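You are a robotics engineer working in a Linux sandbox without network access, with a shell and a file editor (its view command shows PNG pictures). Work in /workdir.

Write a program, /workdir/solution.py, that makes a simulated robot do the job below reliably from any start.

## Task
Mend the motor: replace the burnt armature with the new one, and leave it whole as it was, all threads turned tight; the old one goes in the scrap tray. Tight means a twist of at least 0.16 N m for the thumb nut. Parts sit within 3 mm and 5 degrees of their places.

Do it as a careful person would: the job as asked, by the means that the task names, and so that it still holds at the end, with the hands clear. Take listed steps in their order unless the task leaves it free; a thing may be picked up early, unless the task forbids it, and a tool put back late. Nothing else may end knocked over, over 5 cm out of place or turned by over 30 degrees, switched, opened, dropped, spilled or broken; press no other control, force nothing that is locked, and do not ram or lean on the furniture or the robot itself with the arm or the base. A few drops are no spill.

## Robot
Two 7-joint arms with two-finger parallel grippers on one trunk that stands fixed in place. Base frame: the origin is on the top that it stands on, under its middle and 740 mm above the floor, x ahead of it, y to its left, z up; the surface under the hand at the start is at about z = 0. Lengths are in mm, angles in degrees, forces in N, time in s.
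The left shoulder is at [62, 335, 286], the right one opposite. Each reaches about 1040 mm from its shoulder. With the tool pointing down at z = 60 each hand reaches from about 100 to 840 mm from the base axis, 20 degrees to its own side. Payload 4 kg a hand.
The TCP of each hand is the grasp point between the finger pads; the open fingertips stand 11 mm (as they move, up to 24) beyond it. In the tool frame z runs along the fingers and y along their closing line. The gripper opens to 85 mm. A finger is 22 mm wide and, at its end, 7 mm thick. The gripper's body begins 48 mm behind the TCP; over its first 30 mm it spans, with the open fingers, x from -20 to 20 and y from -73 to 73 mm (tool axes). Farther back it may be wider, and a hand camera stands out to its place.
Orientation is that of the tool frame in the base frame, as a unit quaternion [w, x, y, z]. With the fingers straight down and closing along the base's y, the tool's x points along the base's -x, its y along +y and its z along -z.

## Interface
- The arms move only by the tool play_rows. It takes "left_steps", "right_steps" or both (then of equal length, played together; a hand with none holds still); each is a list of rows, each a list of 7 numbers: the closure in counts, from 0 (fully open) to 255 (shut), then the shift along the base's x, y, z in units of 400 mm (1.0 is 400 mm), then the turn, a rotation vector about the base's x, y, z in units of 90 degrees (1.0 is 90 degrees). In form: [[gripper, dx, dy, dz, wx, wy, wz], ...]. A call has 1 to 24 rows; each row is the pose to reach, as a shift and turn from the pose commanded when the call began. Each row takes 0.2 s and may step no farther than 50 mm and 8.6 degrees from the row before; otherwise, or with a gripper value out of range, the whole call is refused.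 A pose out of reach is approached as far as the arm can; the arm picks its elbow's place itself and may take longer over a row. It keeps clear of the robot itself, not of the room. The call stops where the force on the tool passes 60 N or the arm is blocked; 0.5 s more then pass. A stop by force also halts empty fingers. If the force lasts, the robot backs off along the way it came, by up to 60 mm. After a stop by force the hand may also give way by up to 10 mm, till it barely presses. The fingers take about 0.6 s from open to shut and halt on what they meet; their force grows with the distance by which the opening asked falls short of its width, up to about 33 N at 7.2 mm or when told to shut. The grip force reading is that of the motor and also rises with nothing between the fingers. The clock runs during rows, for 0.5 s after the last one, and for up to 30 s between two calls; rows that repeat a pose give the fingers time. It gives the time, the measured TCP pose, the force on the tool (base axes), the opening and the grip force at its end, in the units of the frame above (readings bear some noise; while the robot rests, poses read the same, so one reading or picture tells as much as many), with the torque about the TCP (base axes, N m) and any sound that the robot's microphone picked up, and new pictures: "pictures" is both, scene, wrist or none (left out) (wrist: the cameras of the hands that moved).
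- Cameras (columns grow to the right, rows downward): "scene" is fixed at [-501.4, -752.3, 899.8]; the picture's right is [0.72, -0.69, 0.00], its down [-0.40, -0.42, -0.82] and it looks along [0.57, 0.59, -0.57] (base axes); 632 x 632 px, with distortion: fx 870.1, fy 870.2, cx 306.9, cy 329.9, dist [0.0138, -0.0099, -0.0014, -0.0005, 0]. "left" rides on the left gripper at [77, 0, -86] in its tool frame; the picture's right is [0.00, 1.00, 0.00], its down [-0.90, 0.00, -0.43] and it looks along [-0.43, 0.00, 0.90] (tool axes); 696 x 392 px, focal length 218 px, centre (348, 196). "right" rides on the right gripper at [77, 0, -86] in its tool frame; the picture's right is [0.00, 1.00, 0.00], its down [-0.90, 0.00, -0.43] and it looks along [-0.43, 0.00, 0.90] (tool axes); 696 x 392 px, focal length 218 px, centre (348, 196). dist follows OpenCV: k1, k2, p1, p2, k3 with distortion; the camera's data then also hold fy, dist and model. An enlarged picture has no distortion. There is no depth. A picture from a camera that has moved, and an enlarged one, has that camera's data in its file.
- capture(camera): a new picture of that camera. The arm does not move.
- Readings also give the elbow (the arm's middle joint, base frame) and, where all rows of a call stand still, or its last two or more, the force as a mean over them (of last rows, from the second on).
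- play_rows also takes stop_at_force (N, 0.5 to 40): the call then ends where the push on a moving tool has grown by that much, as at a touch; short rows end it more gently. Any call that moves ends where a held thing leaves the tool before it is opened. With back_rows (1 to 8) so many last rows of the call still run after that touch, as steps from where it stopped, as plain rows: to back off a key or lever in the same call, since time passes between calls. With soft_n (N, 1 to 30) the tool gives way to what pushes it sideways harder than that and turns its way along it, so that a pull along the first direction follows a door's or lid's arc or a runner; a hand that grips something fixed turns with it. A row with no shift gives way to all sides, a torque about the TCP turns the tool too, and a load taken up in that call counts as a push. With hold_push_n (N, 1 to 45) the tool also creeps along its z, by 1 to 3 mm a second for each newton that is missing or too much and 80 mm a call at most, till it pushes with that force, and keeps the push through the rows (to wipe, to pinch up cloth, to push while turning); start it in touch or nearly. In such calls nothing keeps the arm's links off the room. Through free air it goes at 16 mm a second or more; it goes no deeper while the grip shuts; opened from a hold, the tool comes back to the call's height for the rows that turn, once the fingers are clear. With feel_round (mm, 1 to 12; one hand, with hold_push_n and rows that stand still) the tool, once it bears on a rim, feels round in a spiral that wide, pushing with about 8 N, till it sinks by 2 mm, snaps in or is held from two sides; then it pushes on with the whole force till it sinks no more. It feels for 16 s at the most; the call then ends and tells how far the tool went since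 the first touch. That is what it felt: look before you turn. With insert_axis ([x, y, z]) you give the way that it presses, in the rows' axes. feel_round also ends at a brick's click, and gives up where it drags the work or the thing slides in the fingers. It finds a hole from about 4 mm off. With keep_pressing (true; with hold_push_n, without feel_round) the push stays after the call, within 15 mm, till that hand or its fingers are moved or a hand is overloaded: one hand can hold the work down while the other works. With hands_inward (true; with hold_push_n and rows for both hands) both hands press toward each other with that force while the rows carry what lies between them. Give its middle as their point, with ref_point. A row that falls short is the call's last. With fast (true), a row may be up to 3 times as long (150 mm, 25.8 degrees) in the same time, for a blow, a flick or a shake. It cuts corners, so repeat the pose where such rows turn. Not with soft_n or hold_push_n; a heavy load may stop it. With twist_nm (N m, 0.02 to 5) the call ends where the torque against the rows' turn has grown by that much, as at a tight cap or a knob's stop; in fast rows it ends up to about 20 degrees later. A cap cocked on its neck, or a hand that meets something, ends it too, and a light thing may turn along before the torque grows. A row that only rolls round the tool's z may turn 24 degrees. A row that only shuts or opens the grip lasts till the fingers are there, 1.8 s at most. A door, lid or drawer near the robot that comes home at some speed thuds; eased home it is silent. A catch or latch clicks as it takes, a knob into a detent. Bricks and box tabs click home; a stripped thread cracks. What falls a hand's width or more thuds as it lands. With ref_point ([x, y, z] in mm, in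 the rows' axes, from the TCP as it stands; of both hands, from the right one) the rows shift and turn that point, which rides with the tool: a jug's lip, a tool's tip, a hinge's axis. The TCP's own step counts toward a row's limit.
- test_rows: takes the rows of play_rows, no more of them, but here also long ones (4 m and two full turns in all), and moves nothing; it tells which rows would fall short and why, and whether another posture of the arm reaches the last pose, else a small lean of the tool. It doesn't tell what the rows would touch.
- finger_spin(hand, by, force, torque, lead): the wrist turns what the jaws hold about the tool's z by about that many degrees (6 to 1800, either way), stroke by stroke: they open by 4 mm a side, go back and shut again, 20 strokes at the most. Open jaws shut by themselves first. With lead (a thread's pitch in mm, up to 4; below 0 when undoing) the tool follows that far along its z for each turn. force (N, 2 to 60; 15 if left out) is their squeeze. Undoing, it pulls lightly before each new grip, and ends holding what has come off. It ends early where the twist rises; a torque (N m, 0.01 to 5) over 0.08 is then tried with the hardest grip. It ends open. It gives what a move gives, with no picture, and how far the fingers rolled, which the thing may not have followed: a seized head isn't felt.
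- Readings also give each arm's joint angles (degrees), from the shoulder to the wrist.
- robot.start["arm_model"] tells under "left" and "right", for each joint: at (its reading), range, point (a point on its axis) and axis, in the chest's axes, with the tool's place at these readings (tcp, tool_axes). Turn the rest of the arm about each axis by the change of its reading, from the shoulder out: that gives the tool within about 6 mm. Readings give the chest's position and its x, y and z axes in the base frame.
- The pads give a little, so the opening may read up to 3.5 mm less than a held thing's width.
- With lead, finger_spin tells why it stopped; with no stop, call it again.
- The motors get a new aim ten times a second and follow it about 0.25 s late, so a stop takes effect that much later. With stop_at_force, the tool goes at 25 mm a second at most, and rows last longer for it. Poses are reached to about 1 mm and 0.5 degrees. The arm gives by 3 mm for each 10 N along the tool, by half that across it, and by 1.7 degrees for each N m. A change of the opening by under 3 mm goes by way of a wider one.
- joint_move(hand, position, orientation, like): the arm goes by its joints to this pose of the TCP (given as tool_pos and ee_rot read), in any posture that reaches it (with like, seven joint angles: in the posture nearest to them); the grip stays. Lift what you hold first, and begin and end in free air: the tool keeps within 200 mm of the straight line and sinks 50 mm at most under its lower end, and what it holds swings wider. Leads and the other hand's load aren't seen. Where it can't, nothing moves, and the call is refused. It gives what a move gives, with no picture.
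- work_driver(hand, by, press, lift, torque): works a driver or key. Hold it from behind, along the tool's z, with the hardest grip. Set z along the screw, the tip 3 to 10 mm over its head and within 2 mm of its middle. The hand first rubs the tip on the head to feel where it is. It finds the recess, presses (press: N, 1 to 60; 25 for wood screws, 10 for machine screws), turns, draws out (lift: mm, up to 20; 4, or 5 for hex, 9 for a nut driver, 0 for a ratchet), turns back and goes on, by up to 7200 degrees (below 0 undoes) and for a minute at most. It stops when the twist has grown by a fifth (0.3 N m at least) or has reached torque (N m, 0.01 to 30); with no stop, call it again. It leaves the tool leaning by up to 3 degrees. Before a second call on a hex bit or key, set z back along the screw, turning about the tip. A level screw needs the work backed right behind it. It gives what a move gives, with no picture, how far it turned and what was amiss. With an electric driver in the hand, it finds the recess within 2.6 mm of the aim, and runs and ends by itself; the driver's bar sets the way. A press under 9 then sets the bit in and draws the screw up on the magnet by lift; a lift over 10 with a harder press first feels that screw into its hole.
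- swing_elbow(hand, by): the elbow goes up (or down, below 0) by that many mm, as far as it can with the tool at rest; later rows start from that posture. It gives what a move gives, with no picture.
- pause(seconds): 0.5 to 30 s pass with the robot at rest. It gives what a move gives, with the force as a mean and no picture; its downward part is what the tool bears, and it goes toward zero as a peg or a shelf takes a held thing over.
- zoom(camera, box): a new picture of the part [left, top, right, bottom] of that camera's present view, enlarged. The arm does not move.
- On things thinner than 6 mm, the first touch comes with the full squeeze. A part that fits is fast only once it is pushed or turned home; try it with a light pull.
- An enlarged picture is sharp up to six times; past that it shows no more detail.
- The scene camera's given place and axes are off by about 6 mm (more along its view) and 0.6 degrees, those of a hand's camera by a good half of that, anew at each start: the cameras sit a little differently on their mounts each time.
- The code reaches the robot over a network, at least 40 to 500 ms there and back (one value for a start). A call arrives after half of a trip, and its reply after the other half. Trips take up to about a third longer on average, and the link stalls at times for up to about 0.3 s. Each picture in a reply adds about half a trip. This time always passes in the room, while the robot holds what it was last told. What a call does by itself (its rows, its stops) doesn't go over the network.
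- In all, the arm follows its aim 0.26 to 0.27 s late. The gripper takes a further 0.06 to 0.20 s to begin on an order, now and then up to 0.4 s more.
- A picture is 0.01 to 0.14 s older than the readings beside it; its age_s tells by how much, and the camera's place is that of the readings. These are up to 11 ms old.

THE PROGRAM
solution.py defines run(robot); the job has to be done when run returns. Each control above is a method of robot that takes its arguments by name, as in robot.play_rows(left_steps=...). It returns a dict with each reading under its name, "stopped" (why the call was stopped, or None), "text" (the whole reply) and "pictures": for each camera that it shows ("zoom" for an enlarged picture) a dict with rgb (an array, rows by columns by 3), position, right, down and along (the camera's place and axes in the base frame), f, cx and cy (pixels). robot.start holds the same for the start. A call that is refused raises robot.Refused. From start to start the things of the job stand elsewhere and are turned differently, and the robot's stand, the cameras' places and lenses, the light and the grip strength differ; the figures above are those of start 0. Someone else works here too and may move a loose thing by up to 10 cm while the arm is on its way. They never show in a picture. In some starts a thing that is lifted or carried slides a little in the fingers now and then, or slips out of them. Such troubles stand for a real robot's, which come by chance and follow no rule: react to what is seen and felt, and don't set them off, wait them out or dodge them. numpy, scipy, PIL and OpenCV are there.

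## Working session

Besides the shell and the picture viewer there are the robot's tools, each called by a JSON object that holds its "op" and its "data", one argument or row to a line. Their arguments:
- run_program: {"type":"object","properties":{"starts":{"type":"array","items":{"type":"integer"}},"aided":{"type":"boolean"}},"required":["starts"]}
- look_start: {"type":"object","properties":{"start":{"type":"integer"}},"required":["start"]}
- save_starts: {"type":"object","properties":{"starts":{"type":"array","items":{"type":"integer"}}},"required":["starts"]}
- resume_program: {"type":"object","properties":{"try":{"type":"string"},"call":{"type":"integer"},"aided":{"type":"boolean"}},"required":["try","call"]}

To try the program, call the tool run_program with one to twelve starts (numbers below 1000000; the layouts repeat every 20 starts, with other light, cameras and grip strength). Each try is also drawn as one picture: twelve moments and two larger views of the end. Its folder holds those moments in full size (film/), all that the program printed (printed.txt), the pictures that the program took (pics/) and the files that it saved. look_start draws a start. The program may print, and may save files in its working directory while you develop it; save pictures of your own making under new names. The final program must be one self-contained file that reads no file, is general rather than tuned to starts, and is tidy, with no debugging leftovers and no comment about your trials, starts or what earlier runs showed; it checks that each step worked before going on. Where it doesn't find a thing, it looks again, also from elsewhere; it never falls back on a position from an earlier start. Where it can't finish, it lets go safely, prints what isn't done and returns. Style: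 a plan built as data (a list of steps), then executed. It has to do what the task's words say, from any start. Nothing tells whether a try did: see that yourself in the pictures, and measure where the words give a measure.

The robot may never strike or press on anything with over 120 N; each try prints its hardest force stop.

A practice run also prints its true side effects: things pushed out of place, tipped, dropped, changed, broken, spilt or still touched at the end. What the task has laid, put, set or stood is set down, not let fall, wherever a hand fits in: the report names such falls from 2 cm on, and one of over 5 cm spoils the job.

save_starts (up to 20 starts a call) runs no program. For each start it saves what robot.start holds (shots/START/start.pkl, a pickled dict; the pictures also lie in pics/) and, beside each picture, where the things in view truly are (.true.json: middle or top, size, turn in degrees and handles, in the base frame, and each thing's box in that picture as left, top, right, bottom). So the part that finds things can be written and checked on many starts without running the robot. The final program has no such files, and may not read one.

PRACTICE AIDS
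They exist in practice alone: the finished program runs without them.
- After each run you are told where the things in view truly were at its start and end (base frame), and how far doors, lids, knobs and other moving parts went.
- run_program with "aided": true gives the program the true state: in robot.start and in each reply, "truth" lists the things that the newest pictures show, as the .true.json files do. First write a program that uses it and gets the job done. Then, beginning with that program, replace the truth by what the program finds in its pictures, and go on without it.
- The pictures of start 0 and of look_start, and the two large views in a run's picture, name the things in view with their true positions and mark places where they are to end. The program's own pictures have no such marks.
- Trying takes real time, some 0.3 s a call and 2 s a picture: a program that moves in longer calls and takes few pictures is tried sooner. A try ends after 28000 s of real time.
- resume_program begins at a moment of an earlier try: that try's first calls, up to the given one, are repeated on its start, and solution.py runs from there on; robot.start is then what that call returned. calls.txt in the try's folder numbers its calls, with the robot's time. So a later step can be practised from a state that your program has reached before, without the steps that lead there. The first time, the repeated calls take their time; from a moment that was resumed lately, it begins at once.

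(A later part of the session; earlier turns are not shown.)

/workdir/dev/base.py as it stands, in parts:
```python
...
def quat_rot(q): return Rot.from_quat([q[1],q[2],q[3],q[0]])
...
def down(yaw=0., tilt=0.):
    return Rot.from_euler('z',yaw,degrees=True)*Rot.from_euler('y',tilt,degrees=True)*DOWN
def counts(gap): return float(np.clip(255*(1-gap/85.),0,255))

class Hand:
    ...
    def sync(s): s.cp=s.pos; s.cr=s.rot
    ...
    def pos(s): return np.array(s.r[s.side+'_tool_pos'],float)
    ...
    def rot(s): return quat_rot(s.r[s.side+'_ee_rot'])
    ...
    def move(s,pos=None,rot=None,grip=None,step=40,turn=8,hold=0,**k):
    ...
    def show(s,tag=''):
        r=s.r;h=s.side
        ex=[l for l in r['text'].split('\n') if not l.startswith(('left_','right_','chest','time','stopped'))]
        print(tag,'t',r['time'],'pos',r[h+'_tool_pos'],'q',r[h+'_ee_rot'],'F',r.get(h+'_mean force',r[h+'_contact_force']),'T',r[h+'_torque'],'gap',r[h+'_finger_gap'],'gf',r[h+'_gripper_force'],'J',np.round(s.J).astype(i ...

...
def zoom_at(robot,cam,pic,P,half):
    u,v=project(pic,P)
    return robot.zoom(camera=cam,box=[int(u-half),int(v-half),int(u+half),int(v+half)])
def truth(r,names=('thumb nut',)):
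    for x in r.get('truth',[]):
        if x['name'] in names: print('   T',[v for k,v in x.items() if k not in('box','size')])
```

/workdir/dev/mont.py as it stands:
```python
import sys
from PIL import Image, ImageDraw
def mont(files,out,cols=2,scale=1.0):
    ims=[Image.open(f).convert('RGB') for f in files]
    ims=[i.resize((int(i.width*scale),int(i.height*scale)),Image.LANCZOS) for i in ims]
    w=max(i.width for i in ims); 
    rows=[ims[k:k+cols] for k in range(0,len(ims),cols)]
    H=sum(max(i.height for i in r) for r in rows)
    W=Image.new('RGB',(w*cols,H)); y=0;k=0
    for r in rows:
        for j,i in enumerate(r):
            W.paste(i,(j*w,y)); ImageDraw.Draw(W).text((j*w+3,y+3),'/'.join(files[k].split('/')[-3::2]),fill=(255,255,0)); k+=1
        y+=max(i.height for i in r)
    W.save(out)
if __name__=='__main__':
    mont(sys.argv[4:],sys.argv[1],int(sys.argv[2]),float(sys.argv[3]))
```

{"op": "resume_program", "data": {
  "try": "005_start1",
  "call": 60,
  "aided": true
}}

```text
start 1: the program ran to its end; ended at 431 s after 45 calls; force stops 0; side effects: mr burnt is still touched; picture: runs/008_start1/film.png
truly, at the start (base frame, mm): new armature middle [227.0, -288.0, 59.0], turned -142.0 degrees; end bracket middle [200.0, -60.0, 129.0], turned -90.0 degrees; thumb nut middle [200.0, -24.0, 139.0], turned -90.0 degrees; thumb nut middle [200.0, -96.0, 139.0], turned -90.0 degrees; burnt armature middle [200.0, -60.0, 75.0], turned -90.0 degrees; scrap tray top [212.0, 68.0, 4.0], turned -77.0 degrees; motor leaflet middle [522.0, -180.0, 133.0], turned -87.0 degrees; wooden armature block middle [210.0, -215.0, 14.0], turned -90.0 degrees; drill motor middle [350.0, 305.0, 53.0], turned 90.0 degrees; planet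 carrier middle [270.0, 265.0, 28.0], turned 140.0 degrees; scrap tray middle [212.0, 68.0, 14.0], turned -77.0 degrees
truly, at the end (base frame, mm): new armature middle [227.0, -288.0, 59.0], turned -142.0 degrees; end bracket middle [300.0, -150.0, 7.0], turned -90.0 degrees; thumb nut middle [300.0, -10.0, 7.0], turned 64.0 degrees; thumb nut middle [300.0, -60.0, 7.0], turned -75.0 degrees; burnt armature middle [200.0, -137.0, 237.0], turned -90.0 degrees; scrap tray top [212.0, 68.0, 4.0], turned -77.0 degrees; wooden armature block middle [210.0, -215.0, 14.0], turned -90.0 degrees; scrap tray middle [212.0, 68.0, 14.0], turned -77.0 degrees; motor leaflet middle [522.0, -180.0, 133.0], turned -87.0 degrees; drill motor middle [350.0, 305.0, 53.0], turned 90.0 degrees; planet carrier middle [270.0, 265.0, 28.0], turned 140.0 degrees
4.8 pos [199.8, -59.9, 200.0] q [0.0, 0.708, 0.706, 0.001] F [0.3, -0.6, 0.2] T [-0.03, 0.01, 0.03] gap 45.1 gf 0.0 J [51, 8, -13, 120, 2, 52, 25] stop None ["right joints allow a turn about the tool's z of: [200.0, -230.0]"]
grip t 389.0 pos [199.7, -59.4, 147.5] q [0.001, 0.707, 0.707, 0.001] F [0.26, 0.02, 0.2] T [0.01, -0.02, 0.02] gap 26.1 gf 40.6 J [54, 14, -10, 125, 4, 41, 23] stop None ["right joints allow a turn about the tool's z of: [260.0, -240.0]"]
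lift t 391.6 pos [200.7, -59.9, 166.0] q [0.001, 0.707, 0.707, 0.001] F [0.0, 0.4, -0.8] T [0.02, 0.01, 0.01] gap 26.1 gf 40.9 J [54, 12, -10, 124, 3, 45, 24] stop None ["right joints allow a turn about the tool's z of: [210.0, -240.0]"]
 t 392.5 pos [200.2, -59.7, 200.9] q [0.001, 0.707, 0.707, 0.001] F [-1.1, 0.2, -1.0] T [-0.02, 0.0, 0.0] gap 26.1 gf 40.1 J [53, 8, -10, 120, 2, 52, 25] stop None ["right joints allow a turn about the tool's z of: [210.0, -230.0]"]
   T ['end bracket', [200.0, -60.0, 182.0], -90.0, 0, [175.0, 189.0]]
touch t 399.0 pos [300.3, -149.8, 25.5] q [0.001, 0.707, 0.707, -0.001] F [0.4, 0.0, -0.2] T [0.01, -0.04, -0.01] gap 26.1 gf 40.7 J [36, 33, -1, 134, 3, 14, 51] stop stopped in row 9 (right hand): the force on the tool changed by as much as was asked; the commanded pose now lies on the row's line, as far along as the tool got ["right joints allow a turn about the tool's z of: [310.0, -200.0]"]
   T ['end bracket', [300.0, -150.0, 7.0], -90.0, 0, [0.0, 14.0]]
 t 415.1 pos [199.9, -59.9, 128.4] q [-0.001, 0.706, 0.708, 0.003] F [-0.8, 0.1, 0.0] T [-0.03, 0.04, 0.02] gap 45.8 gf 0.1 J [52, 17, -13, 127, 6, 36, 21] stop None ["right joints allow a turn about the tool's z of: [260.0, -240.0]"]
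grip t 416.9 pos [199.9, -59.9, 128.3] q [-0.002, 0.706, 0.708, 0.002] F [-0.05, 0.04, 0.1] T [0.0, 0.01, -0.01] gap 22.7 gf 40.6 J [52, 17, -13, 127, 6, 36, 21] stop None ["right joints allow a turn about the tool's z of: [260.0, -240.0]"]
lift t 420.3 pos [200.1, -59.5, 161.0] q [-0.001, 0.706, 0.708, 0.003] F [0.4, -0.7, -3.4] T [0.0, -0.02, -0.01] gap 22.7 gf 40.8 J [50, 12, -14, 124, 4, 44, 23] stop None ["right joints allow a turn about the tool's z of: [260.0, -240.0]"]
lift t 426.2 pos [200.3, -59.6, 290.6] q [-0.001, 0.706, 0.708, 0.003] F [-1.1, 0.1, -3.4] T [0.06, 0.0, -0.01] gap 22.7 gf 40.2 J [48, 1, -15, 108, 0, 70, 28] stop None ["right joints allow a turn about the tool's z of: [200.0, -140.0]"]
   T ['burnt armature', [200.0, -60.0, 237.0], -90.0, 0, [178.0, 297.0]]
```

```bash
cd /workdir; p=$(ls -d runs/* | tail -1); ls $p/pics/*zoom.png; tail -12 $p/calls.txt | tr '\n' ';'; python3 dev/mont.py /tmp/a.png 3 0.9 $(ls $p/pics/*zoom.png)
```

```text
runs/008_start1/pics/093_zoom.png
runs/008_start1/pics/098_zoom.png
runs/008_start1/pics/099_zoom.png
runs/008_start1/pics/107_zoom.png
runs/008_start1/pics/108_zoom.png
runs/008_start1/pics/110_zoom.png
runs/008_start1/pics/115_zoom.png
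runs/008_start1/pics/118_zoom.png
runs/008_start1/pics/119_zoom.png
runs/008_start1/pics/120_zoom.png
runs/008_start1/pics/122_zoom.png
runs/008_start1/pics/124_zoom.png
94 415.1 s play_rows;95 416.9 s play_rows;96 417.2 s zoom;97 420.3 s play_rows;98 426.2 s play_rows;99 426.7 s zoom;100 427.0 s zoom;101 427.3 s zoom;102 428.7 s play_rows;103 429.0 s zoom;104 430.6 s play_rows;105 430.9 s zoom;
```

View /tmp/a.png

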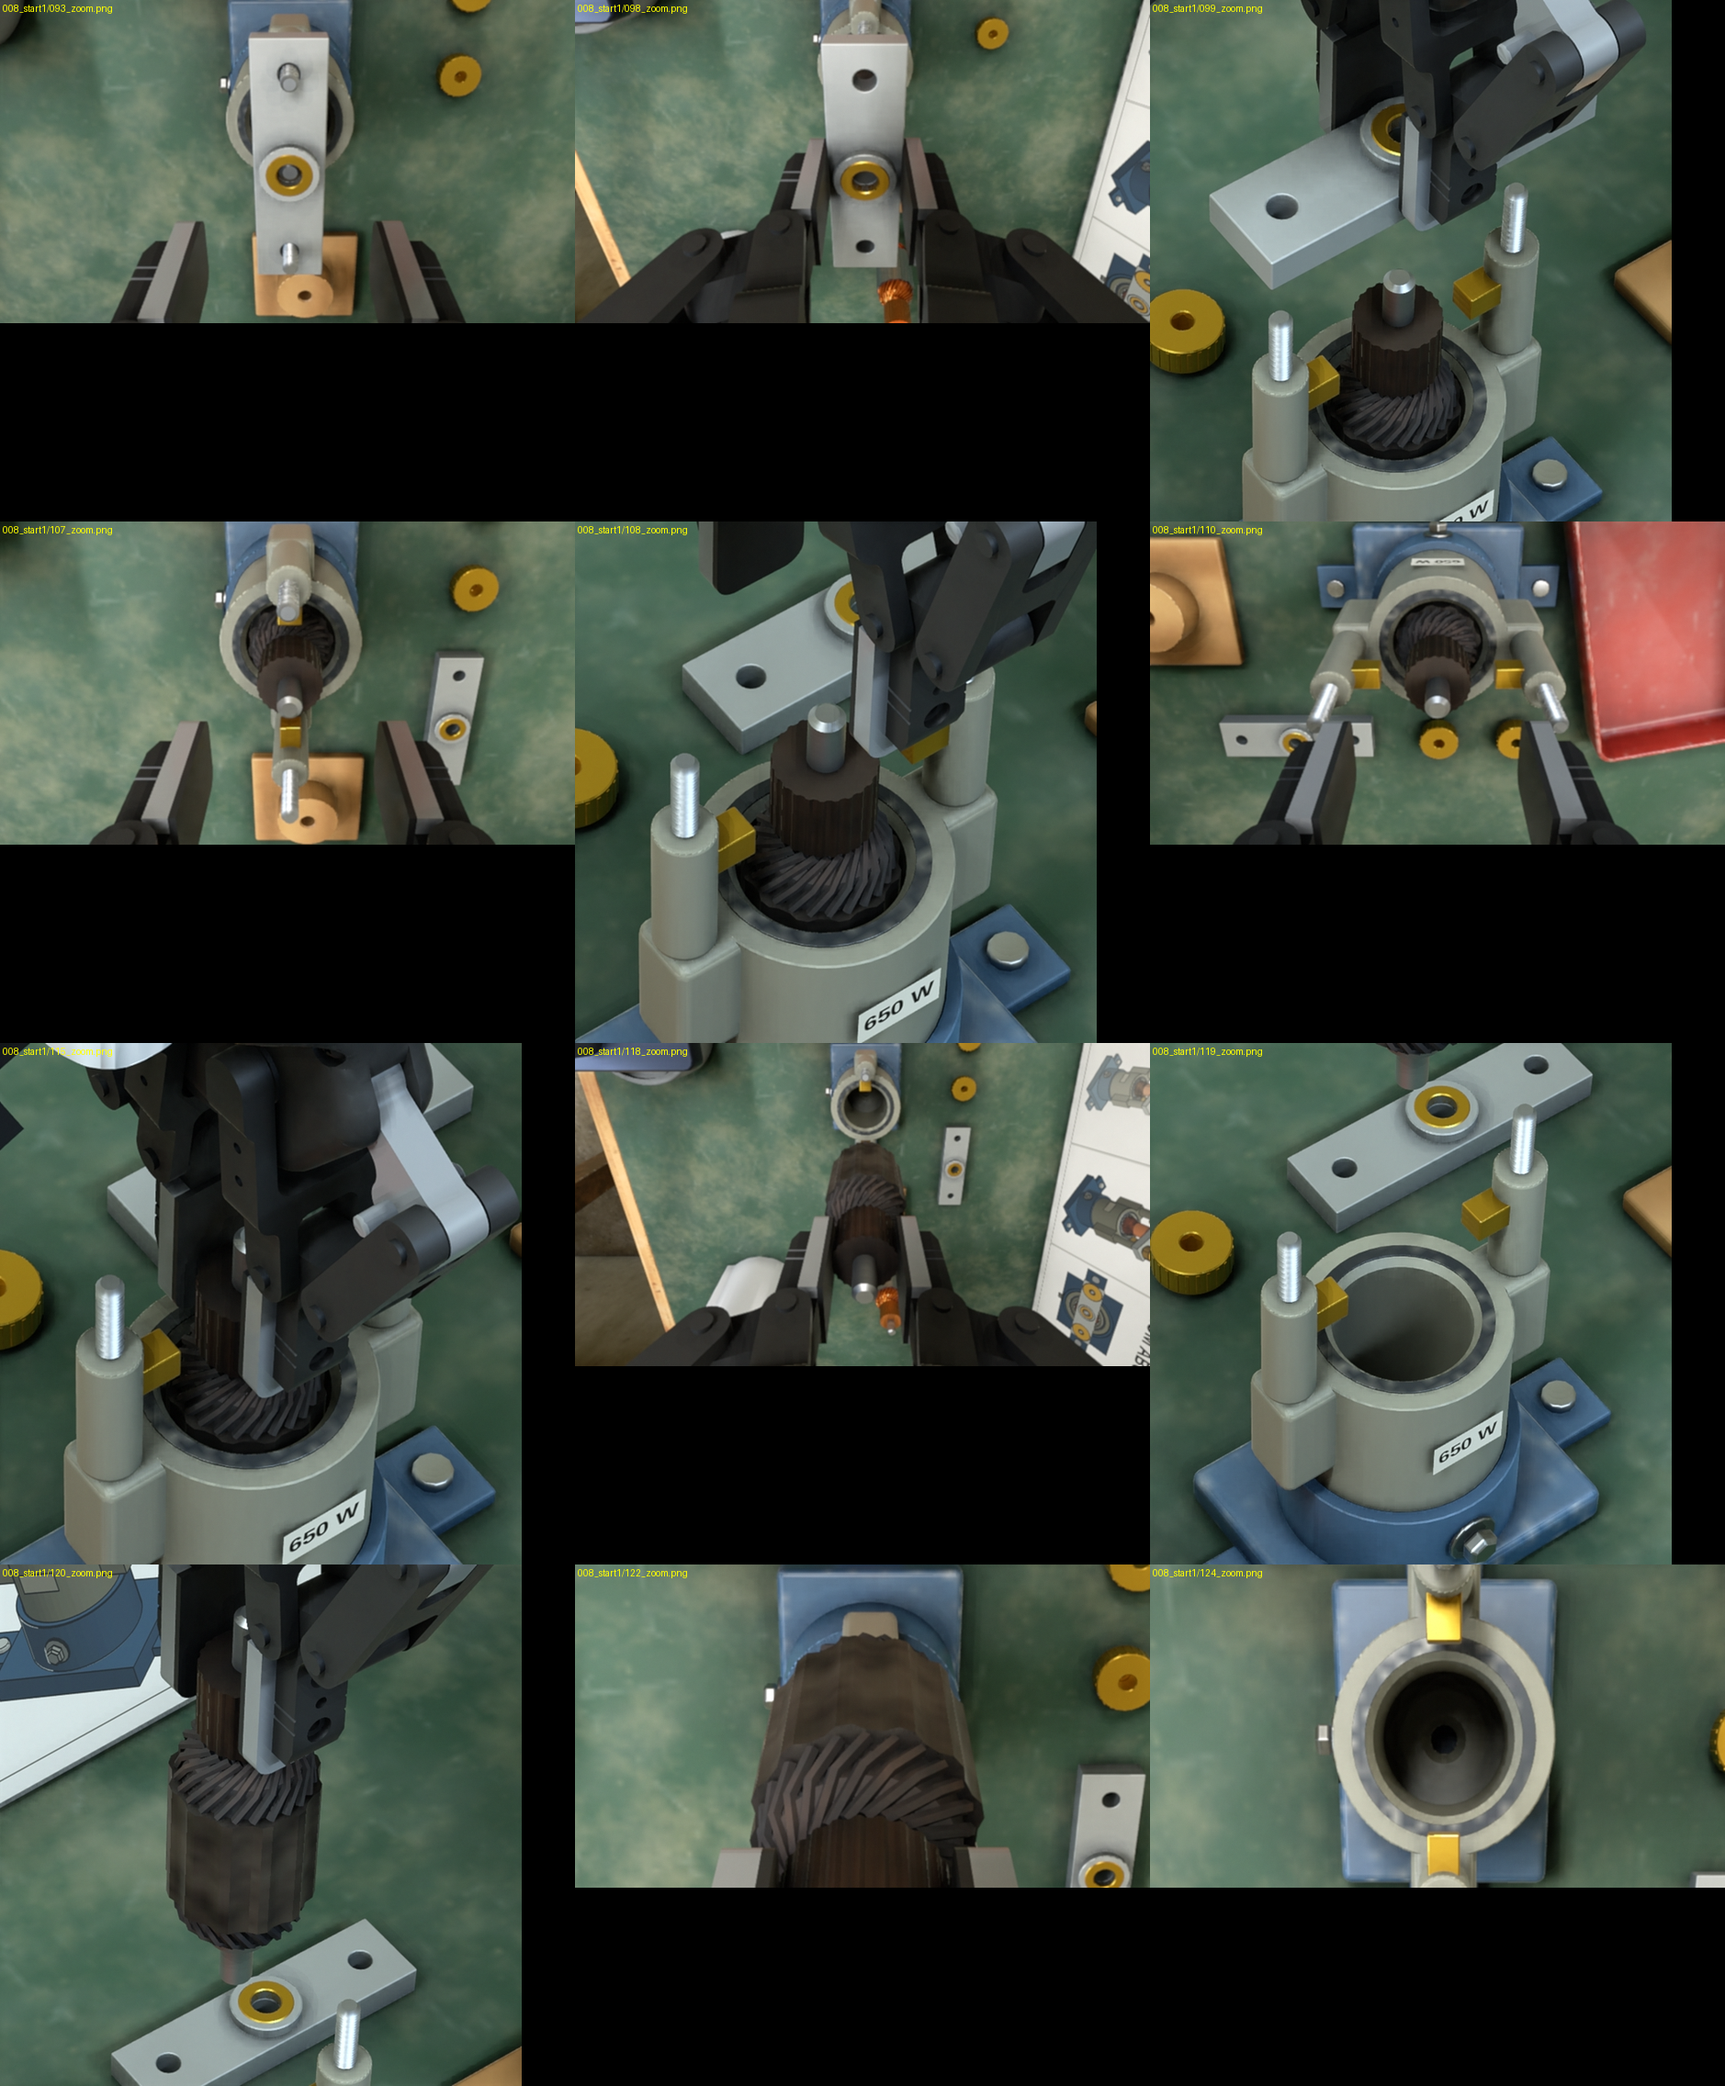

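```bash
cd /workdir
python3 - <<'EOF'
import pickle,numpy as np,sys
sys.path.insert(0,'dev')
from base import *
for s in range(0,20,4):
    st=pickle.load(open(f'shots/{s}/start.pkl','rb'))
    for h in ('left','right'):
        p=st['pictures'][h]; R=quat_rot(st[h+'_ee_rot'])
        print(s,h,np.round(R.inv().apply(p['position']-st[h+'_tool_pos']),2),np.round(R.inv().apply(p['along']),4),end=' | ')
    print()
EOF
cat dev/base.py > solution.py; cat >> solution.py <<'EOF'

def run(robot):
    R=Hand(robot,'right',255)
    sc=robot.capture(camera='scene')['pictures']['scene']
    C=np.array([212,68,4.]); a=13.
    u=np.array([np.cos(np.radians(a)),np.sin(np.radians(a)),0]); Z=np.array([0,0,1.])
    # tip toward +u, hand leans toward -u; camera on the upper side (+u)
    L=112.; Lp=97.
    def pose(th): return Rot.from_rotvec(np.cross(u,Z)*np.radians(th))*down(a-180)
    tip=C+u*57
    th=25
    ax=lambda th: -u*np.sin(np.radians(th))+Z*np.cos(np.radians(th))
    R.move([200,0,290],down(-120))
    R.move(tip+ax(th)*L+Z*170,pose(th)); R.show()
    R.move(tip+ax(th)*L+Z*12,pose(th),step=25); R.show()
    R.move(tip+ax(th)*L-Z*5,step=2,stop_at_force=2.5); R.show('touch')
    truth(zoom_at(robot,'scene',sc,C+Z*40,70),['burnt armature'])
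    R.move(grip=counts(22.5-3.5)); R.show()
    P0=R.cp-ax(th)*(L-Lp)
    def pinch(t):
        t=np.radians(t); h=max(4*np.sin(t)+Lp*np.cos(t),17.5*np.sin(t)+(Lp-22)*np.cos(t))
        return tip-u*Lp*np.sin(t)+Z*h
    print(P0,pinch(th))
    for t in (35,45,55,65,75,83,90):
        R.move(pinch(t)+ax(th)*(L-Lp),step=4,hold=2); R.show(str(t))
        truth(zoom_at(robot,'scene',sc,C+Z*40,70),['burnt armature'])
    R.move(grip=counts(42)); R.move(R.cp+ax(th)*60,step=10)
    truth(zoom_at(robot,'scene',sc,C+Z*40,70),['burnt armature','scrap tray'])
EOF
```

```text
0 left [ 76.7    0.53 -86.5 ] [-0.4323  0.001   0.9018] | 0 right [ 78.   -0.4 -87.4] [-4.325e-01  3.000e-04  9.016e-01] | 
4 left [ 76.9   -0.45 -86.1 ] [-4.303e-01  7.000e-04  9.027e-01] | 4 right [ 76.2    0.57 -86.9 ] [-0.4303  0.0011  0.9027] | 
8 left [ 75.93   0.35 -86.35] [-4.293e-01 -2.000e-04  9.032e-01] | 8 right [ 77.33   0.67 -87.35] [-4.293e-01 -2.000e-04  9.032e-01] | 
12 left [ 77.2  -0.1 -86.3] [-4.310e-01  4.000e-04  9.024e-01] | 12 right [ 76.3  -0.8 -87.4] [-4.313e-01  5.000e-04  9.022e-01] | 
16 left [ 77.   -0.6 -86.6] [-0.4301  0.0013  0.9028] | 16 right [ 75.82   0.45 -87.25] [-4.294e-01 -1.000e-04  9.031e-01] | 
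```

{"op": "resume_program", "data": {
  "try": "008_start1",
  "call": 105,
  "aided": true
}}

```text
start 1: the program ran to its end; ended at 460 s after 24 calls; force stops 0; side effects: none; picture: runs/009_start1/film.png
truly, at the start (base frame, mm): new armature middle [227.0, -288.0, 59.0], turned -142.0 degrees; end bracket middle [200.0, -60.0, 129.0], turned -90.0 degrees; thumb nut middle [200.0, -24.0, 139.0], turned -90.0 degrees; thumb nut middle [200.0, -96.0, 139.0], turned -90.0 degrees; burnt armature middle [200.0, -60.0, 75.0], turned -90.0 degrees; scrap tray top [212.0, 68.0, 4.0], turned -77.0 degrees; motor leaflet middle [522.0, -180.0, 133.0], turned -87.0 degrees; wooden armature block middle [210.0, -215.0, 14.0], turned -90.0 degrees; drill motor middle [350.0, 305.0, 53.0], turned 90.0 degrees; planet carrier middle [270.0, 265.0, 28.0], turned 140.0 degrees; scrap tray middle [212.0, 68.0, 14.0], turned -77.0 degrees
truly, at the end (base frame, mm): new armature middle [227.0, -288.0, 59.0], turned -142.0 degrees; end bracket middle [301.0, -150.0, 7.0], turned -90.0 degrees; thumb nut middle [300.0, -11.0, 7.0], turned 65.0 degrees; thumb nut middle [300.0, -60.0, 7.0], turned -75.0 degrees; burnt armature middle [213.0, 57.0, 21.0], turned 100.0 degrees; scrap tray top [212.0, 68.0, 4.0], turned -77.0 degrees; scrap tray middle [212.0, 68.0, 14.0], turned -77.0 degrees; planet carrier middle [190.0, 265.0, 28.0], turned 115.0 degrees; planet carrier middle [270.0, 265.0, 28.0], turned 140.0 degrees; wooden armature block middle [210.0, -215.0, 14.0], turned -90.0 degrees; wooden parts board middle [270.0, 305.0, 28.0], turned -90.0 degrees; thrust washer middle [270.0, 345.0, 27.0], turned 90.0 degrees; drill motor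 middle [350.0, 305.0, 53.0], turned 90.0 degrees; motor leaflet middle [522.0, -180.0, 133.0], turned -87.0 degrees
low a turn about the tool's z of: [140.0, -310.0]"]
[228.17679875  72.52602635  94.80538319] [227.59579513  71.60057301  93.60232839]
35 t 442.1 pos [207.4, 65.8, 99.6] q [-0.024, 0.969, 0.11, 0.218] F [-0.38, -0.09, -0.86] T [0.01, -0.02, 0.0] gap 22.7 gf 17.6 J [98, 30, 15, 120, 38, 28, -106] stop None ["right joints allow a turn about the tool's z of: [130.0, -310.0]"]
   T ['burnt armature', [236.0, 72.0, 53.0], -167.0, 36, [-5.0, 111.0]]
45 t 444.5 pos [194.3, 63.5, 89.5] q [-0.026, 0.97, 0.109, 0.217] F [0.24, -0.31, -1.38] T [0.0, -0.05, -0.01] gap 22.7 gf 18.1 J [100, 31, 16, 122, 39, 26, -109] stop None ["right joints allow a turn about the tool's z of: [120.0, -320.0]"]
   T ['burnt armature', [227.0, 71.0, 47.0], -168.0, 46, [-7.0, 101.0]]
55 t 446.9 pos [183.3, 61.5, 77.2] q [-0.027, 0.97, 0.109, 0.216] F [0.06, 0.16, -1.68] T [0.03, -0.03, 0.03] gap 22.7 gf 17.9 J [103, 33, 17, 122, 40, 24, -112] stop None ["right joints allow a turn about the tool's z of: [120.0, -320.0]"]
   T ['burnt armature', [220.0, 70.0, 39.0], -168.0, 56, [-8.0, 87.0]]
65 t 449.2 pos [175.9, 59.5, 65.6] q [-0.026, 0.97, 0.108, 0.217] F [0.18, -0.01, -1.32] T [-0.05, -0.04, -0.03] gap 22.7 gf 17.9 J [105, 35, 18, 123, 40, 23, -115] stop None ["right joints allow a turn about the tool's z of: [110.0, -320.0]"]
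   T ['burnt armature', [215.0, 69.0, 32.0], -169.0, 65, [-9.0, 73.0]]
75 t 451.4 pos [170.3, 58.3, 55.2] q [-0.027, 0.97, 0.109, 0.216] F [-0.69, 0.68, -0.16] T [0.03, 0.02, 0.03] gap 22.7 gf 17.9 J [106, 36, 19, 124, 41, 21, -117] stop None ["right joints allow a turn about the tool's z of: [90.0, -320.0]"]
   T ['burnt armature', [212.0, 68.0, 27.0], -170.0, 75, [-5.0, 60.0]]
83 t 453.4 pos [167.2, 57.2, 45.2] q [-0.026, 0.97, 0.109, 0.216] F [-0.66, -0.1, -0.19] T [0.0, -0.05, -0.01] gap 22.7 gf 17.6 J [108, 38, 20, 124, 41, 19, -118] stop None ["right joints allow a turn about the tool's z of: [80.0, -320.0]"]
   T ['burnt armature', [209.0, 67.0, 24.0], -177.0, 85, [1.0, 46.0]]
90 t 455.5 pos [166.1, 56.9, 37.6] q [-0.028, 0.97, 0.109, 0.217] F [-1.89, -0.89, 4.57] T [0.01, -0.06, 0.0] gap 22.7 gf 18.5 J [109, 39, 21, 124, 42, 18, -120] stop None ["right joints allow a turn about the tool's z of: [60.0, -330.0]"]
   T ['burnt armature', [208.0, 66.0, 22.0], 42.0, 95, [-1.0, 46.0]]
   T ['burnt armature', [213.0, 57.0, 21.0], 100.0, 90, [-3.0, 45.0]]
   T ['scrap tray', [212.0, 68.0, 4.0], -77.0]
   T ['scrap tray', [212.0, 68.0, 14.0], -77.0, 0, [0.0, 28.0]]
```

```bash
cd /workdir; p=$(ls -d runs/* | tail -1); cat $p/printed.txt | cut -c1-150 | head -12; python3 dev/mont.py /tmp/a.png 5 0.55 $(ls $p/pics/*zoom.png)
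```

```text
 t 434.0 pos [222.1, 70.8, 274.6] q [-0.027, 0.97, 0.109, 0.216] F [0.2, -0.6, -2.9] T [0.01, 0.11, 0.02] gap 22.7 gf 40.5 J [92, 12, 9, 104, 26, 57, 
 t 436.1 pos [222.1, 70.7, 116.8] q [-0.027, 0.97, 0.11, 0.216] F [0.2, -0.2, -3.0] T [-0.04, 0.07, 0.02] gap 22.7 gf 40.5 J [94, 28, 13, 119, 37, 30,
touch t 438.2 pos [222.0, 71.1, 108.4] q [-0.027, 0.97, 0.11, 0.216] F [0.3, -0.2, -2.4] T [-0.04, 0.04, 0.0] gap 22.7 gf 41.0 J [94, 29, 14, 119, 38,
   T ['burnt armature', [245.0, 76.0, 59.0], -167.0, 25, [-2.0, 119.0]]
 t 440.0 pos [222.2, 71.0, 108.5] q [-0.027, 0.97, 0.11, 0.215] F [0.03, 0.06, -2.51] T [-0.02, 0.05, -0.01] gap 22.7 gf 17.6 J [94, 29, 13, 119, 37, 
[228.17679875  72.52602635  94.80538319] [227.59579513  71.60057301  93.60232839]
35 t 442.1 pos [207.4, 65.8, 99.6] q [-0.024, 0.969, 0.11, 0.218] F [-0.38, -0.09, -0.86] T [0.01, -0.02, 0.0] gap 22.7 gf 17.6 J [98, 30, 15, 120, 38
   T ['burnt armature', [236.0, 72.0, 53.0], -167.0, 36, [-5.0, 111.0]]
45 t 444.5 pos [194.3, 63.5, 89.5] q [-0.026, 0.97, 0.109, 0.217] F [0.24, -0.31, -1.38] T [0.0, -0.05, -0.01] gap 22.7 gf 18.1 J [100, 31, 16, 122, 3
   T ['burnt armature', [227.0, 71.0, 47.0], -168.0, 46, [-7.0, 101.0]]
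55 t 446.9 pos [183.3, 61.5, 77.2] q [-0.027, 0.97, 0.109, 0.216] F [0.06, 0.16, -1.68] T [0.03, -0.03, 0.03] gap 22.7 gf 17.9 J [103, 33, 17, 122, 40
   T ['burnt armature', [220.0, 70.0, 39.0], -168.0, 56, [-8.0, 87.0]]
```

View /tmp/a.png

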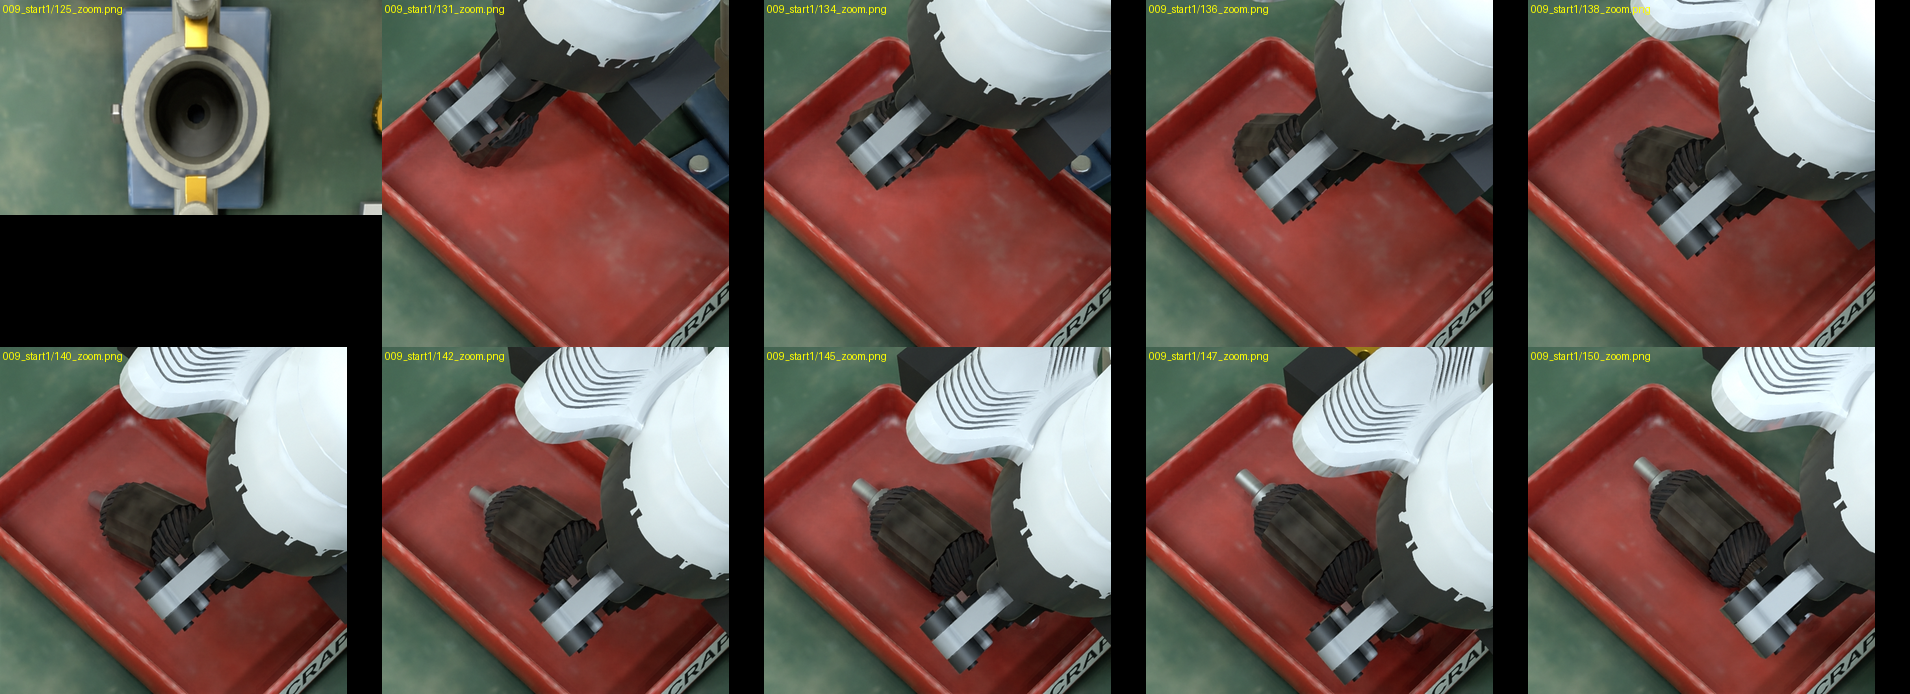

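```bash
cd /workdir; tail -1 runs/009_start1/calls.txt; cat dev/base.py > solution.py; cat >> solution.py <<'EOF'

def off(H):
    p=H.r['pictures'][H.side]; print('   cam',np.round(H.rot.inv().apply(p['position']-H.pos),2),np.round(H.rot.inv().apply(p['along']),4))
def run(robot):
    R=Hand(robot,'right',counts(42)); L=Hand(robot,'left')
    sc=robot.capture(camera='scene')['pictures']['scene']
    R.move(R.cp+[0,0,200]); R.move([330,-200,330],down(-90)); R.move([380,-480,360],down(-40),pictures='wrist'); R.show(); off(R)
    L.move([300,0,300],down(0),grip=counts(45),pictures='wrist'); off(L)
    L.move([227,-288,250],down(90),pictures='wrist'); L.show(); off(L)
    L.move([227,-288,160],pictures='wrist'); off(L)
    zoom_at(robot,'left',L.r['pictures']['left'],[227,-288,80],60)
    L.move([227,-288,112],step=10,pictures='wrist'); off(L); L.show()
    zoom_at(robot,'left',L.r['pictures']['left'],[227,-288,100],90)
    L.move(grip=counts(28)); L.move(grip=255,pictures='wrist'); L.show('grip'); truth(L.r,['new armature'])
    zoom_at(robot,'left',L.r['pictures']['left'],[227,-288,100],90)
    L.move([227,-288,275],step=20,pictures='wrist'); truth(L.r,['new armature']); L.show()
    L.move([201.5,-59,275],step=25,pictures='wrist'); truth(L.r,['new armature']); L.show()
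    L.move([201.5,-59,215],step=8,stop_at_force=6); L.show('in1')
    L.move([201.5,-59,120],step=4,stop_at_force=6,pictures='wrist'); L.show('in2'); truth(L.r,['new armature'])
    L.move(grip=counts(42)); L.move([200,-60,200],pictures='wrist'); truth(L.r,['new armature'])
    L.move([330,200,330],down(45))
    R.move([300,-150,250],down(-90),grip=counts(45),pictures='wrist'); off(R)
    R.move([301,-150,25]); R.move(grip=255); R.move([301,-150,185],step=20,pictures='wrist'); truth(R.r,['end bracket']); R.show()
    R.move([201,-59,185],step=25,pictures='wrist');truth(R.r,['end bracket']); R.show()
    R.move([201,-59,140],step=2,stop_at_force=6,pictures='wrist'); R.show('br'); truth(R.r,['end bracket'])
EOF
```

```text
129 460.1 s zoom
```

{"op": "resume_program", "data": {
  "try": "009_start1",
  "call": 129,
  "aided": true
}}

```text
start 1: the program ran to its end; ended at 513 s after 26 calls; force stops 0; side effects: mr bracket is still touched; picture: runs/010_start1/film.png
truly, at the start (base frame, mm): new armature middle [227.0, -288.0, 59.0], turned -142.0 degrees; end bracket middle [200.0, -60.0, 129.0], turned -90.0 degrees; thumb nut middle [200.0, -24.0, 139.0], turned -90.0 degrees; thumb nut middle [200.0, -96.0, 139.0], turned -90.0 degrees; burnt armature middle [200.0, -60.0, 75.0], turned -90.0 degrees; scrap tray top [212.0, 68.0, 4.0], turned -77.0 degrees; motor leaflet middle [522.0, -180.0, 133.0], turned -87.0 degrees; wooden armature block middle [210.0, -215.0, 14.0], turned -90.0 degrees; drill motor middle [350.0, 305.0, 53.0], turned 90.0 degrees; planet carrier middle [270.0, 265.0, 28.0], turned 140.0 degrees; scrap tray middle [212.0, 68.0, 14.0], turned -77.0 degrees
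truly, at the end (base frame, mm): new armature middle [200.0, -60.0, 75.0], turned -143.0 degrees; end bracket middle [212.0, -67.0, 163.0], turned -90.0 degrees; thumb nut middle [300.0, -11.0, 7.0], turned 65.0 degrees; thumb nut middle [300.0, -60.0, 7.0], turned -75.0 degrees; burnt armature middle [213.0, 57.0, 21.0], turned 100.0 degrees; scrap tray top [212.0, 68.0, 4.0], turned -77.0 degrees; scrap tray middle [212.0, 68.0, 14.0], turned -77.0 degrees; wooden armature block middle [210.0, -215.0, 14.0], turned -90.0 degrees; drill motor middle [350.0, 305.0, 53.0], turned 90.0 degrees; planet carrier middle [270.0, 265.0, 28.0], turned 140.0 degrees; motor leaflet middle [522.0, -180.0, 133.0], turned -87.0 degrees; planet carrier middle [190.0, 265.0, 28.0], turned 115.0 degrees; thrust washer middle [270.0, 345.0, 27.0], turned 90.0 degrees; wooden parts board middle [270.0, 305.0, 28.0], turned -90.0 degrees; gearbox leaflet middle [549.0, 480.0, 133.0], turned -90.0 degrees
0.03, -0.01] gap 22.8 gf 41.1 J [74, 51, -3, 32, 2, 96, 14] stop None ["left joints allow a turn about the tool's z of: [170.0, -200.0]"]
   T ['new armature', [202.0, -58.0, 222.0], -142.0, 0, [163.0, 281.0]]
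 t 486.1 pos [201.4, -58.0, 275.6] q [0.0, -0.707, 0.707, -0.001] F [-0.2, 0.8, -2.1] T [0.03, -0.02, 0.0] gap 22.8 gf 40.6 J [67, 16, -4, 93, 1, 70, 19] stop None ["left joints allow a turn about the tool's z of: [220.0, -240.0]"]
in1 t 489.3 pos [201.2, -58.4, 214.7] q [0.001, -0.707, 0.708, 0.0] F [0.0, 0.2, -3.8] T [-0.03, 0.01, -0.03] gap 22.8 gf 40.9 J [67, 20, -4, 100, 2, 60, 18] stop None ["left joints allow a turn about the tool's z of: [220.0, -240.0]"]
in2 t 494.8 pos [200.9, -59.4, 128.8] q [-0.001, -0.706, 0.708, 0.0] F [-1.2, -1.3, -3.6] T [-0.02, 0.11, 0.01] gap 22.8 gf 41.0 J [68, 27, -3, 108, 2, 45, 18] stop stopped in row 24 (left hand): the force on the tool changed by as much as was asked; the commanded pose now lies on the row's line, as far along as the tool got ["left joints allow a turn about the tool's z of: [220.0, -240.0]"]
   T ['new armature', [201.0, -59.0, 75.0], -143.0, 1, [16.0, 134.0]]
   T ['new armature', [200.0, -60.0, 75.0], -143.0, 0, [16.0, 134.0]]
   cam [ 76.35   0.64 -86.91] [-4.299e-01  2.000e-04  9.029e-01]
   T ['end bracket', [301.0, -151.0, 163.0], -90.0, 0, [156.0, 170.0]]
 t 509.3 pos [301.1, -150.4, 182.0] q [0.001, 0.705, 0.709, 0.0] F [0.4, 0.4, -1.3] T [0.0, 0.0, 0.0] gap 26.0 gf 40.4 J [152, -33, 92, 124, 39, 61, 9] stop None ["right joints allow a turn about the tool's z of: [220.0, -210.0]"]
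   T ['end bracket', [211.0, -69.0, 165.0], -90.0, 1, [158.0, 173.0]]
 t 511.3 pos [211.3, -67.9, 184.7] q [0.0, 0.706, 0.708, 0.004] F [-0.6, 0.2, -0.6] T [0.0, 0.0, 0.0] gap 26.0 gf 40.5 J [175, -28, 96, 124, 34, 57, -8] stop None ['right hand out of reach, approached as far as the arm can: row 6 (row 6: joint 1 at its end (1 is at the shoulder); short by 12.0 mm and 1.0 degrees)', "right joints allow a turn about the tool's z of: [170.0, -190.0]"]
br t 512.8 pos [211.7, -66.4, 182.6] q [-0.001, 0.708, 0.706, 0.009] F [-0.7, -0.1, -0.8] T [-0.01, 0.01, 0.03] gap 26.0 gf 41.1 J [175, -33, 92, 125, 39, 60, -15] stop None ['right hand out of reach, approached as far as the arm can: row 3 (row 3: joint 1 at its end (1 is at the shoulder); short by 4.0 mm and 0.0 degrees)', "right joints allow a turn about the tool's z of: [170.0, -190.0]"]
   T ['end bracket', [212.0, -67.0, 163.0], -90.0, 1, [156.0, 171.0]]
```

```bash
cd /workdir; p=$(ls -d runs/* | tail -1); cat $p/printed.txt | cut -c1-180 | head -14; tail -1 $p/calls.txt
```

```text
 t 468.7 pos [380.8, -480.6, 358.0] q [0.003, 0.34, 0.94, 0.002] F [0.8, 0.0, 0.2] T [0.01, 0.0, 0.01] gap 41.7 gf 0.1 J [107, -57, 54, 92, 51, 117, 100] stop None ["right joints a
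   cam [ 76.18   0.41 -87.23] [-0.4297 -0.0011  0.903 ]
   cam [ 77.16  -0.27 -86.11] [-0.4295 -0.0011  0.903 ]
 t 474.1 pos [227.6, -287.7, 250.3] q [0.0, -0.707, 0.708, -0.001] F [0.0, -0.2, -0.2] T [-0.01, 0.01, 0.01] gap 45.2 gf 0.2 J [74, 51, -2, 38, 1, 91, 15] stop None ["left joints a
   cam [ 76.92   0.47 -86.09] [-0.4299 -0.001   0.9029]
   cam [ 7.74e+01  6.00e-02 -8.63e+01] [-0.431   0.0014  0.9023]
   cam [ 77.1    0.35 -86.5 ] [-0.4308  0.0014  0.9025]
 t 477.7 pos [226.9, -288.2, 112.2] q [0.001, -0.707, 0.708, -0.001] F [-0.7, -0.3, 0.4] T [-0.02, -0.03, 0.03] gap 45.2 gf 0.0 J [74, 55, -2, 55, 2, 70, 14] stop None ["left joint
grip t 480.3 pos [227.0, -288.1, 112.4] q [0.0, -0.707, 0.708, 0.0] F [-0.12, -0.1, -0.22] T [0.01, -0.04, 0.03] gap 22.8 gf 40.4 J [74, 55, -2, 55, 2, 70, 14] stop None ["left joi
   T ['new armature', [227.0, -288.0, 59.0], -142.0, 0, [0.0, 118.0]]
   T ['new armature', [226.0, -288.0, 222.0], -142.0, 0, [162.0, 281.0]]
 t 483.2 pos [226.3, -287.7, 275.0] q [0.001, -0.706, 0.708, 0.0] F [0.4, -0.3, -4.7] T [-0.01, -0.03, -0.01] gap 22.8 gf 41.1 J [74, 51, -3, 32, 2, 96, 14] stop None ["left joints
   T ['new armature', [202.0, -58.0, 222.0], -142.0, 0, [163.0, 281.0]]
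 t 486.1 pos [201.4, -58.0, 275.6] q [0.0, -0.707, 0.707, -0.001] F [-0.2, 0.8, -2.1] T [0.03, -0.02, 0.0] gap 22.8 gf 40.6 J [67, 16, -4, 93, 1, 70, 19] stop None ["left joints al
155 512.8 s play_rows
```

```bash
cd /workdir
cat >> dev/base.py <<'EOF'
def wrap(a): return (a+180)%360-180
def posture(side,pos,yaw):
    sg=1 if side=='right' else -1
    dx,dy=pos[0]-60,pos[1]+330*sg; r=np.hypot(dx,dy); dz=pos[2]+309.5-286; a,b=420.8,314.3
    az=np.degrees(np.arctan2(dy,dx))
    j4=np.arccos(np.clip((r*r+dz*dz-a*a-b*b)/(2*a*b),-1,1))
    j2=np.arctan2(r,dz)-np.arctan2(b*np.sin(j4),a+b*np.cos(j4))
    j2,j4=np.degrees([j2,j4])
    return [float(x) for x in (sg*az,j2,0,j4,0,180-j2-j4,sg*wrap(yaw+180-az))]
def jmove(H,pos,yaw):
    q=down(yaw).as_quat()
    H.r=H.robot.joint_move(hand=H.side,position=[float(x) for x in pos],orientation=[float(x) for x in (q[3],q[0],q[1],q[2])],like=posture(H.side,pos,yaw)); H.sync()
EOF
sed -i "s/'stop',r\['stopped'\],ex or '')/'stop',(r['stopped'] or '')[:70],[e[:110] for e in ex if 'allow a turn' not in e] or '')/" dev/base.py
cat dev/base.py > solution.py; cat >> solution.py <<'EOF'

def run(robot):
    R=Hand(robot,'right',255)
    sc=robot.capture(camera='scene')['pictures']['scene']
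    R.move(R.cp+[30,0,50]); jmove(R,[230,-60,240],-90); R.show('jm')
    R.move([201,-59,185],down(-90),step=25,pictures='wrist');truth(R.r,['end bracket']); R.show()
    p0=R.r['pictures']['right']
    for k in range(8):
        R.move(R.cp+[0.25,0,0],pictures='wrist'); p=R.r['pictures']['right']; print(R.pos,p['position'],p['along'])
        zoom_at(robot,'right',p,[200,-24,143],32)
    R.move([201,-59,185])
    R.move([201,-59,140],step=2,stop_at_force=6,pictures='wrist'); R.show('br'); truth(R.r,['end bracket'])
EOF
```

```text
(no output)
```

{"op": "resume_program", "data": {
  "try": "010_start1",
  "call": 155,
  "aided": true
}}

```text
start 1: the program ran to its end; ended at 539 s after 22 calls; force stops 0; side effects: mr bracket is still touched; picture: runs/011_start1/film.png
truly, at the start (base frame, mm): new armature middle [227.0, -288.0, 59.0], turned -142.0 degrees; end bracket middle [200.0, -60.0, 129.0], turned -90.0 degrees; thumb nut middle [200.0, -24.0, 139.0], turned -90.0 degrees; thumb nut middle [200.0, -96.0, 139.0], turned -90.0 degrees; burnt armature middle [200.0, -60.0, 75.0], turned -90.0 degrees; scrap tray top [212.0, 68.0, 4.0], turned -77.0 degrees; motor leaflet middle [522.0, -180.0, 133.0], turned -87.0 degrees; wooden armature block middle [210.0, -215.0, 14.0], turned -90.0 degrees; drill motor middle [350.0, 305.0, 53.0], turned 90.0 degrees; planet carrier middle [270.0, 265.0, 28.0], turned 140.0 degrees; scrap tray middle [212.0, 68.0, 14.0], turned -77.0 degrees
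truly, at the end (base frame, mm): new armature middle [200.0, -60.0, 75.0], turned -143.0 degrees; end bracket middle [201.0, -60.0, 129.0], turned -90.0 degrees; thumb nut middle [300.0, -11.0, 7.0], turned 65.0 degrees; thumb nut middle [300.0, -60.0, 7.0], turned -75.0 degrees; burnt armature middle [213.0, 57.0, 21.0], turned 100.0 degrees; scrap tray top [212.0, 68.0, 4.0], turned -77.0 degrees; scrap tray middle [212.0, 68.0, 14.0], turned -77.0 degrees; wooden armature block middle [210.0, -215.0, 14.0], turned -90.0 degrees; drill motor middle [350.0, 305.0, 53.0], turned 90.0 degrees; planet carrier middle [270.0, 265.0, 28.0], turned 140.0 degrees; planet carrier middle [190.0, 265.0, 28.0], turned 115.0 degrees; thrust washer middle [270.0, 345.0, 27.0], turned 90.0 degrees; motor leaflet middle [522.0, -180.0, 133.0], turned -87.0 degrees; wooden parts board middle [270.0, 305.0, 28.0], turned -90.0 degrees; gearbox leaflet middle [549.0, 480.0, 133.0], turned -90.0 degrees
jm t 520.7 pos [229.6, -60.0, 239.9] q [0.001, 0.708, 0.707, 0.002] F [0.8, 0.6, -1.2] T [-0.03, 0.03, 0.01] gap 26.1 gf 40.9 J [58, 6, 0, 114, 0, 60, 32] stop  
   T ['end bracket', [201.0, -60.0, 165.0], -90.0, 0, [157.0, 172.0]]
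 t 522.0 pos [200.8, -59.3, 185.1] q [-0.002, 0.708, 0.706, -0.004] F [-0.3, 0.3, -0.1] T [0.02, -0.03, -0.02] gap 26.1 gf 40.8 J [60, 10, -2, 121, 0, 49, 28] stop  
[201.1 -59.3 185.4] [202.8  17.4 272.3] [-0.0094 -0.4325 -0.9016]
[201.  -59.3 185.4] [202.8  17.4 272.3] [-0.0094 -0.4326 -0.9015]
[201.6 -58.3 185.4] [203.3  18.4 272. ] [-0.0095 -0.4329 -0.9013]
[202.3 -59.1 185.1] [204.   17.7 271.6] [-0.0094 -0.4328 -0.9014]
[202.3 -59.  185.1] [204.   17.7 271.6] [-0.0092 -0.4328 -0.9014]
[202.3 -59.  185.1] [203.9  17.8 271.6] [-0.0092 -0.4328 -0.9014]
[202.3 -59.  185.1] [204.   17.8 271.7] [-0.0092 -0.4328 -0.9014]
[202.9 -58.3 184.9] [204.8  18.4 271.6] [-0.0094 -0.4325 -0.9015]
br t 538.5 pos [201.2, -59.4, 149.7] q [-0.002, 0.708, 0.706, -0.004] F [0.6, -1.2, 0.8] T [-0.01, -0.02, 0.02] gap 26.1 gf 41.0 J [60, 14, -2, 125, 0, 42, 27] stop stopped in row 21 (right hand): the force on the tool changed by as mu 
   T ['end bracket', [201.0, -60.0, 129.0], -90.0, 0, [122.0, 136.0]]
```

```bash
cd /workdir; p=$(ls -d runs/* | tail -1); tail -1 $p/calls.txt; python3 - $p <<'EOF'
import sys,glob,json,cv2,numpy as np
fs=sorted(glob.glob(sys.argv[1]+'/pics/*zoom.png'))[-8:]
ref=None
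for f in fs:
    j=json.load(open(f[:-3]+'json')); g=cv2.imread(f,0).astype(np.float32)
    if ref is None: ref=g; j0=j; t=g[0:150,200:500]
    r=cv2.matchTemplate(g,ref[20:140,230:470],cv2.TM_CCOEFF_NORMED); _,m,_,l=cv2.minMaxLoc(r)
    print(f[-12:],j['position'],round(m,3),(l[0]-j['cx'])/j['f']*150,(l[1]-j['cy'])/j['f']*150)
EOF
```

```text
177 538.5 s play_rows
188_zoom.png [202.8, 17.4, 272.3] 1.0 -15.299484034995885 -41.04165108801316
190_zoom.png [202.8, 17.4, 272.3] 0.999 -15.299484034995885 -41.04165108801316
192_zoom.png [203.2, 18.3, 271.9] 0.989 -15.7593658864877 -40.44716967023107
194_zoom.png [204.0, 17.7, 271.6] 0.986 -16.331414043221418 -40.806101847005166
196_zoom.png [203.9, 17.8, 271.7] 0.986 -16.331414043221418 -40.806101847005166
198_zoom.png [204.0, 17.7, 271.7] 0.985 -16.331414043221418 -40.806101847005166
200_zoom.png [203.9, 17.7, 271.6] 0.986 -16.331414043221418 -40.806101847005166
202_zoom.png [204.7, 18.3, 271.5] 0.978 -16.80251252523742 -40.11067075450535
```

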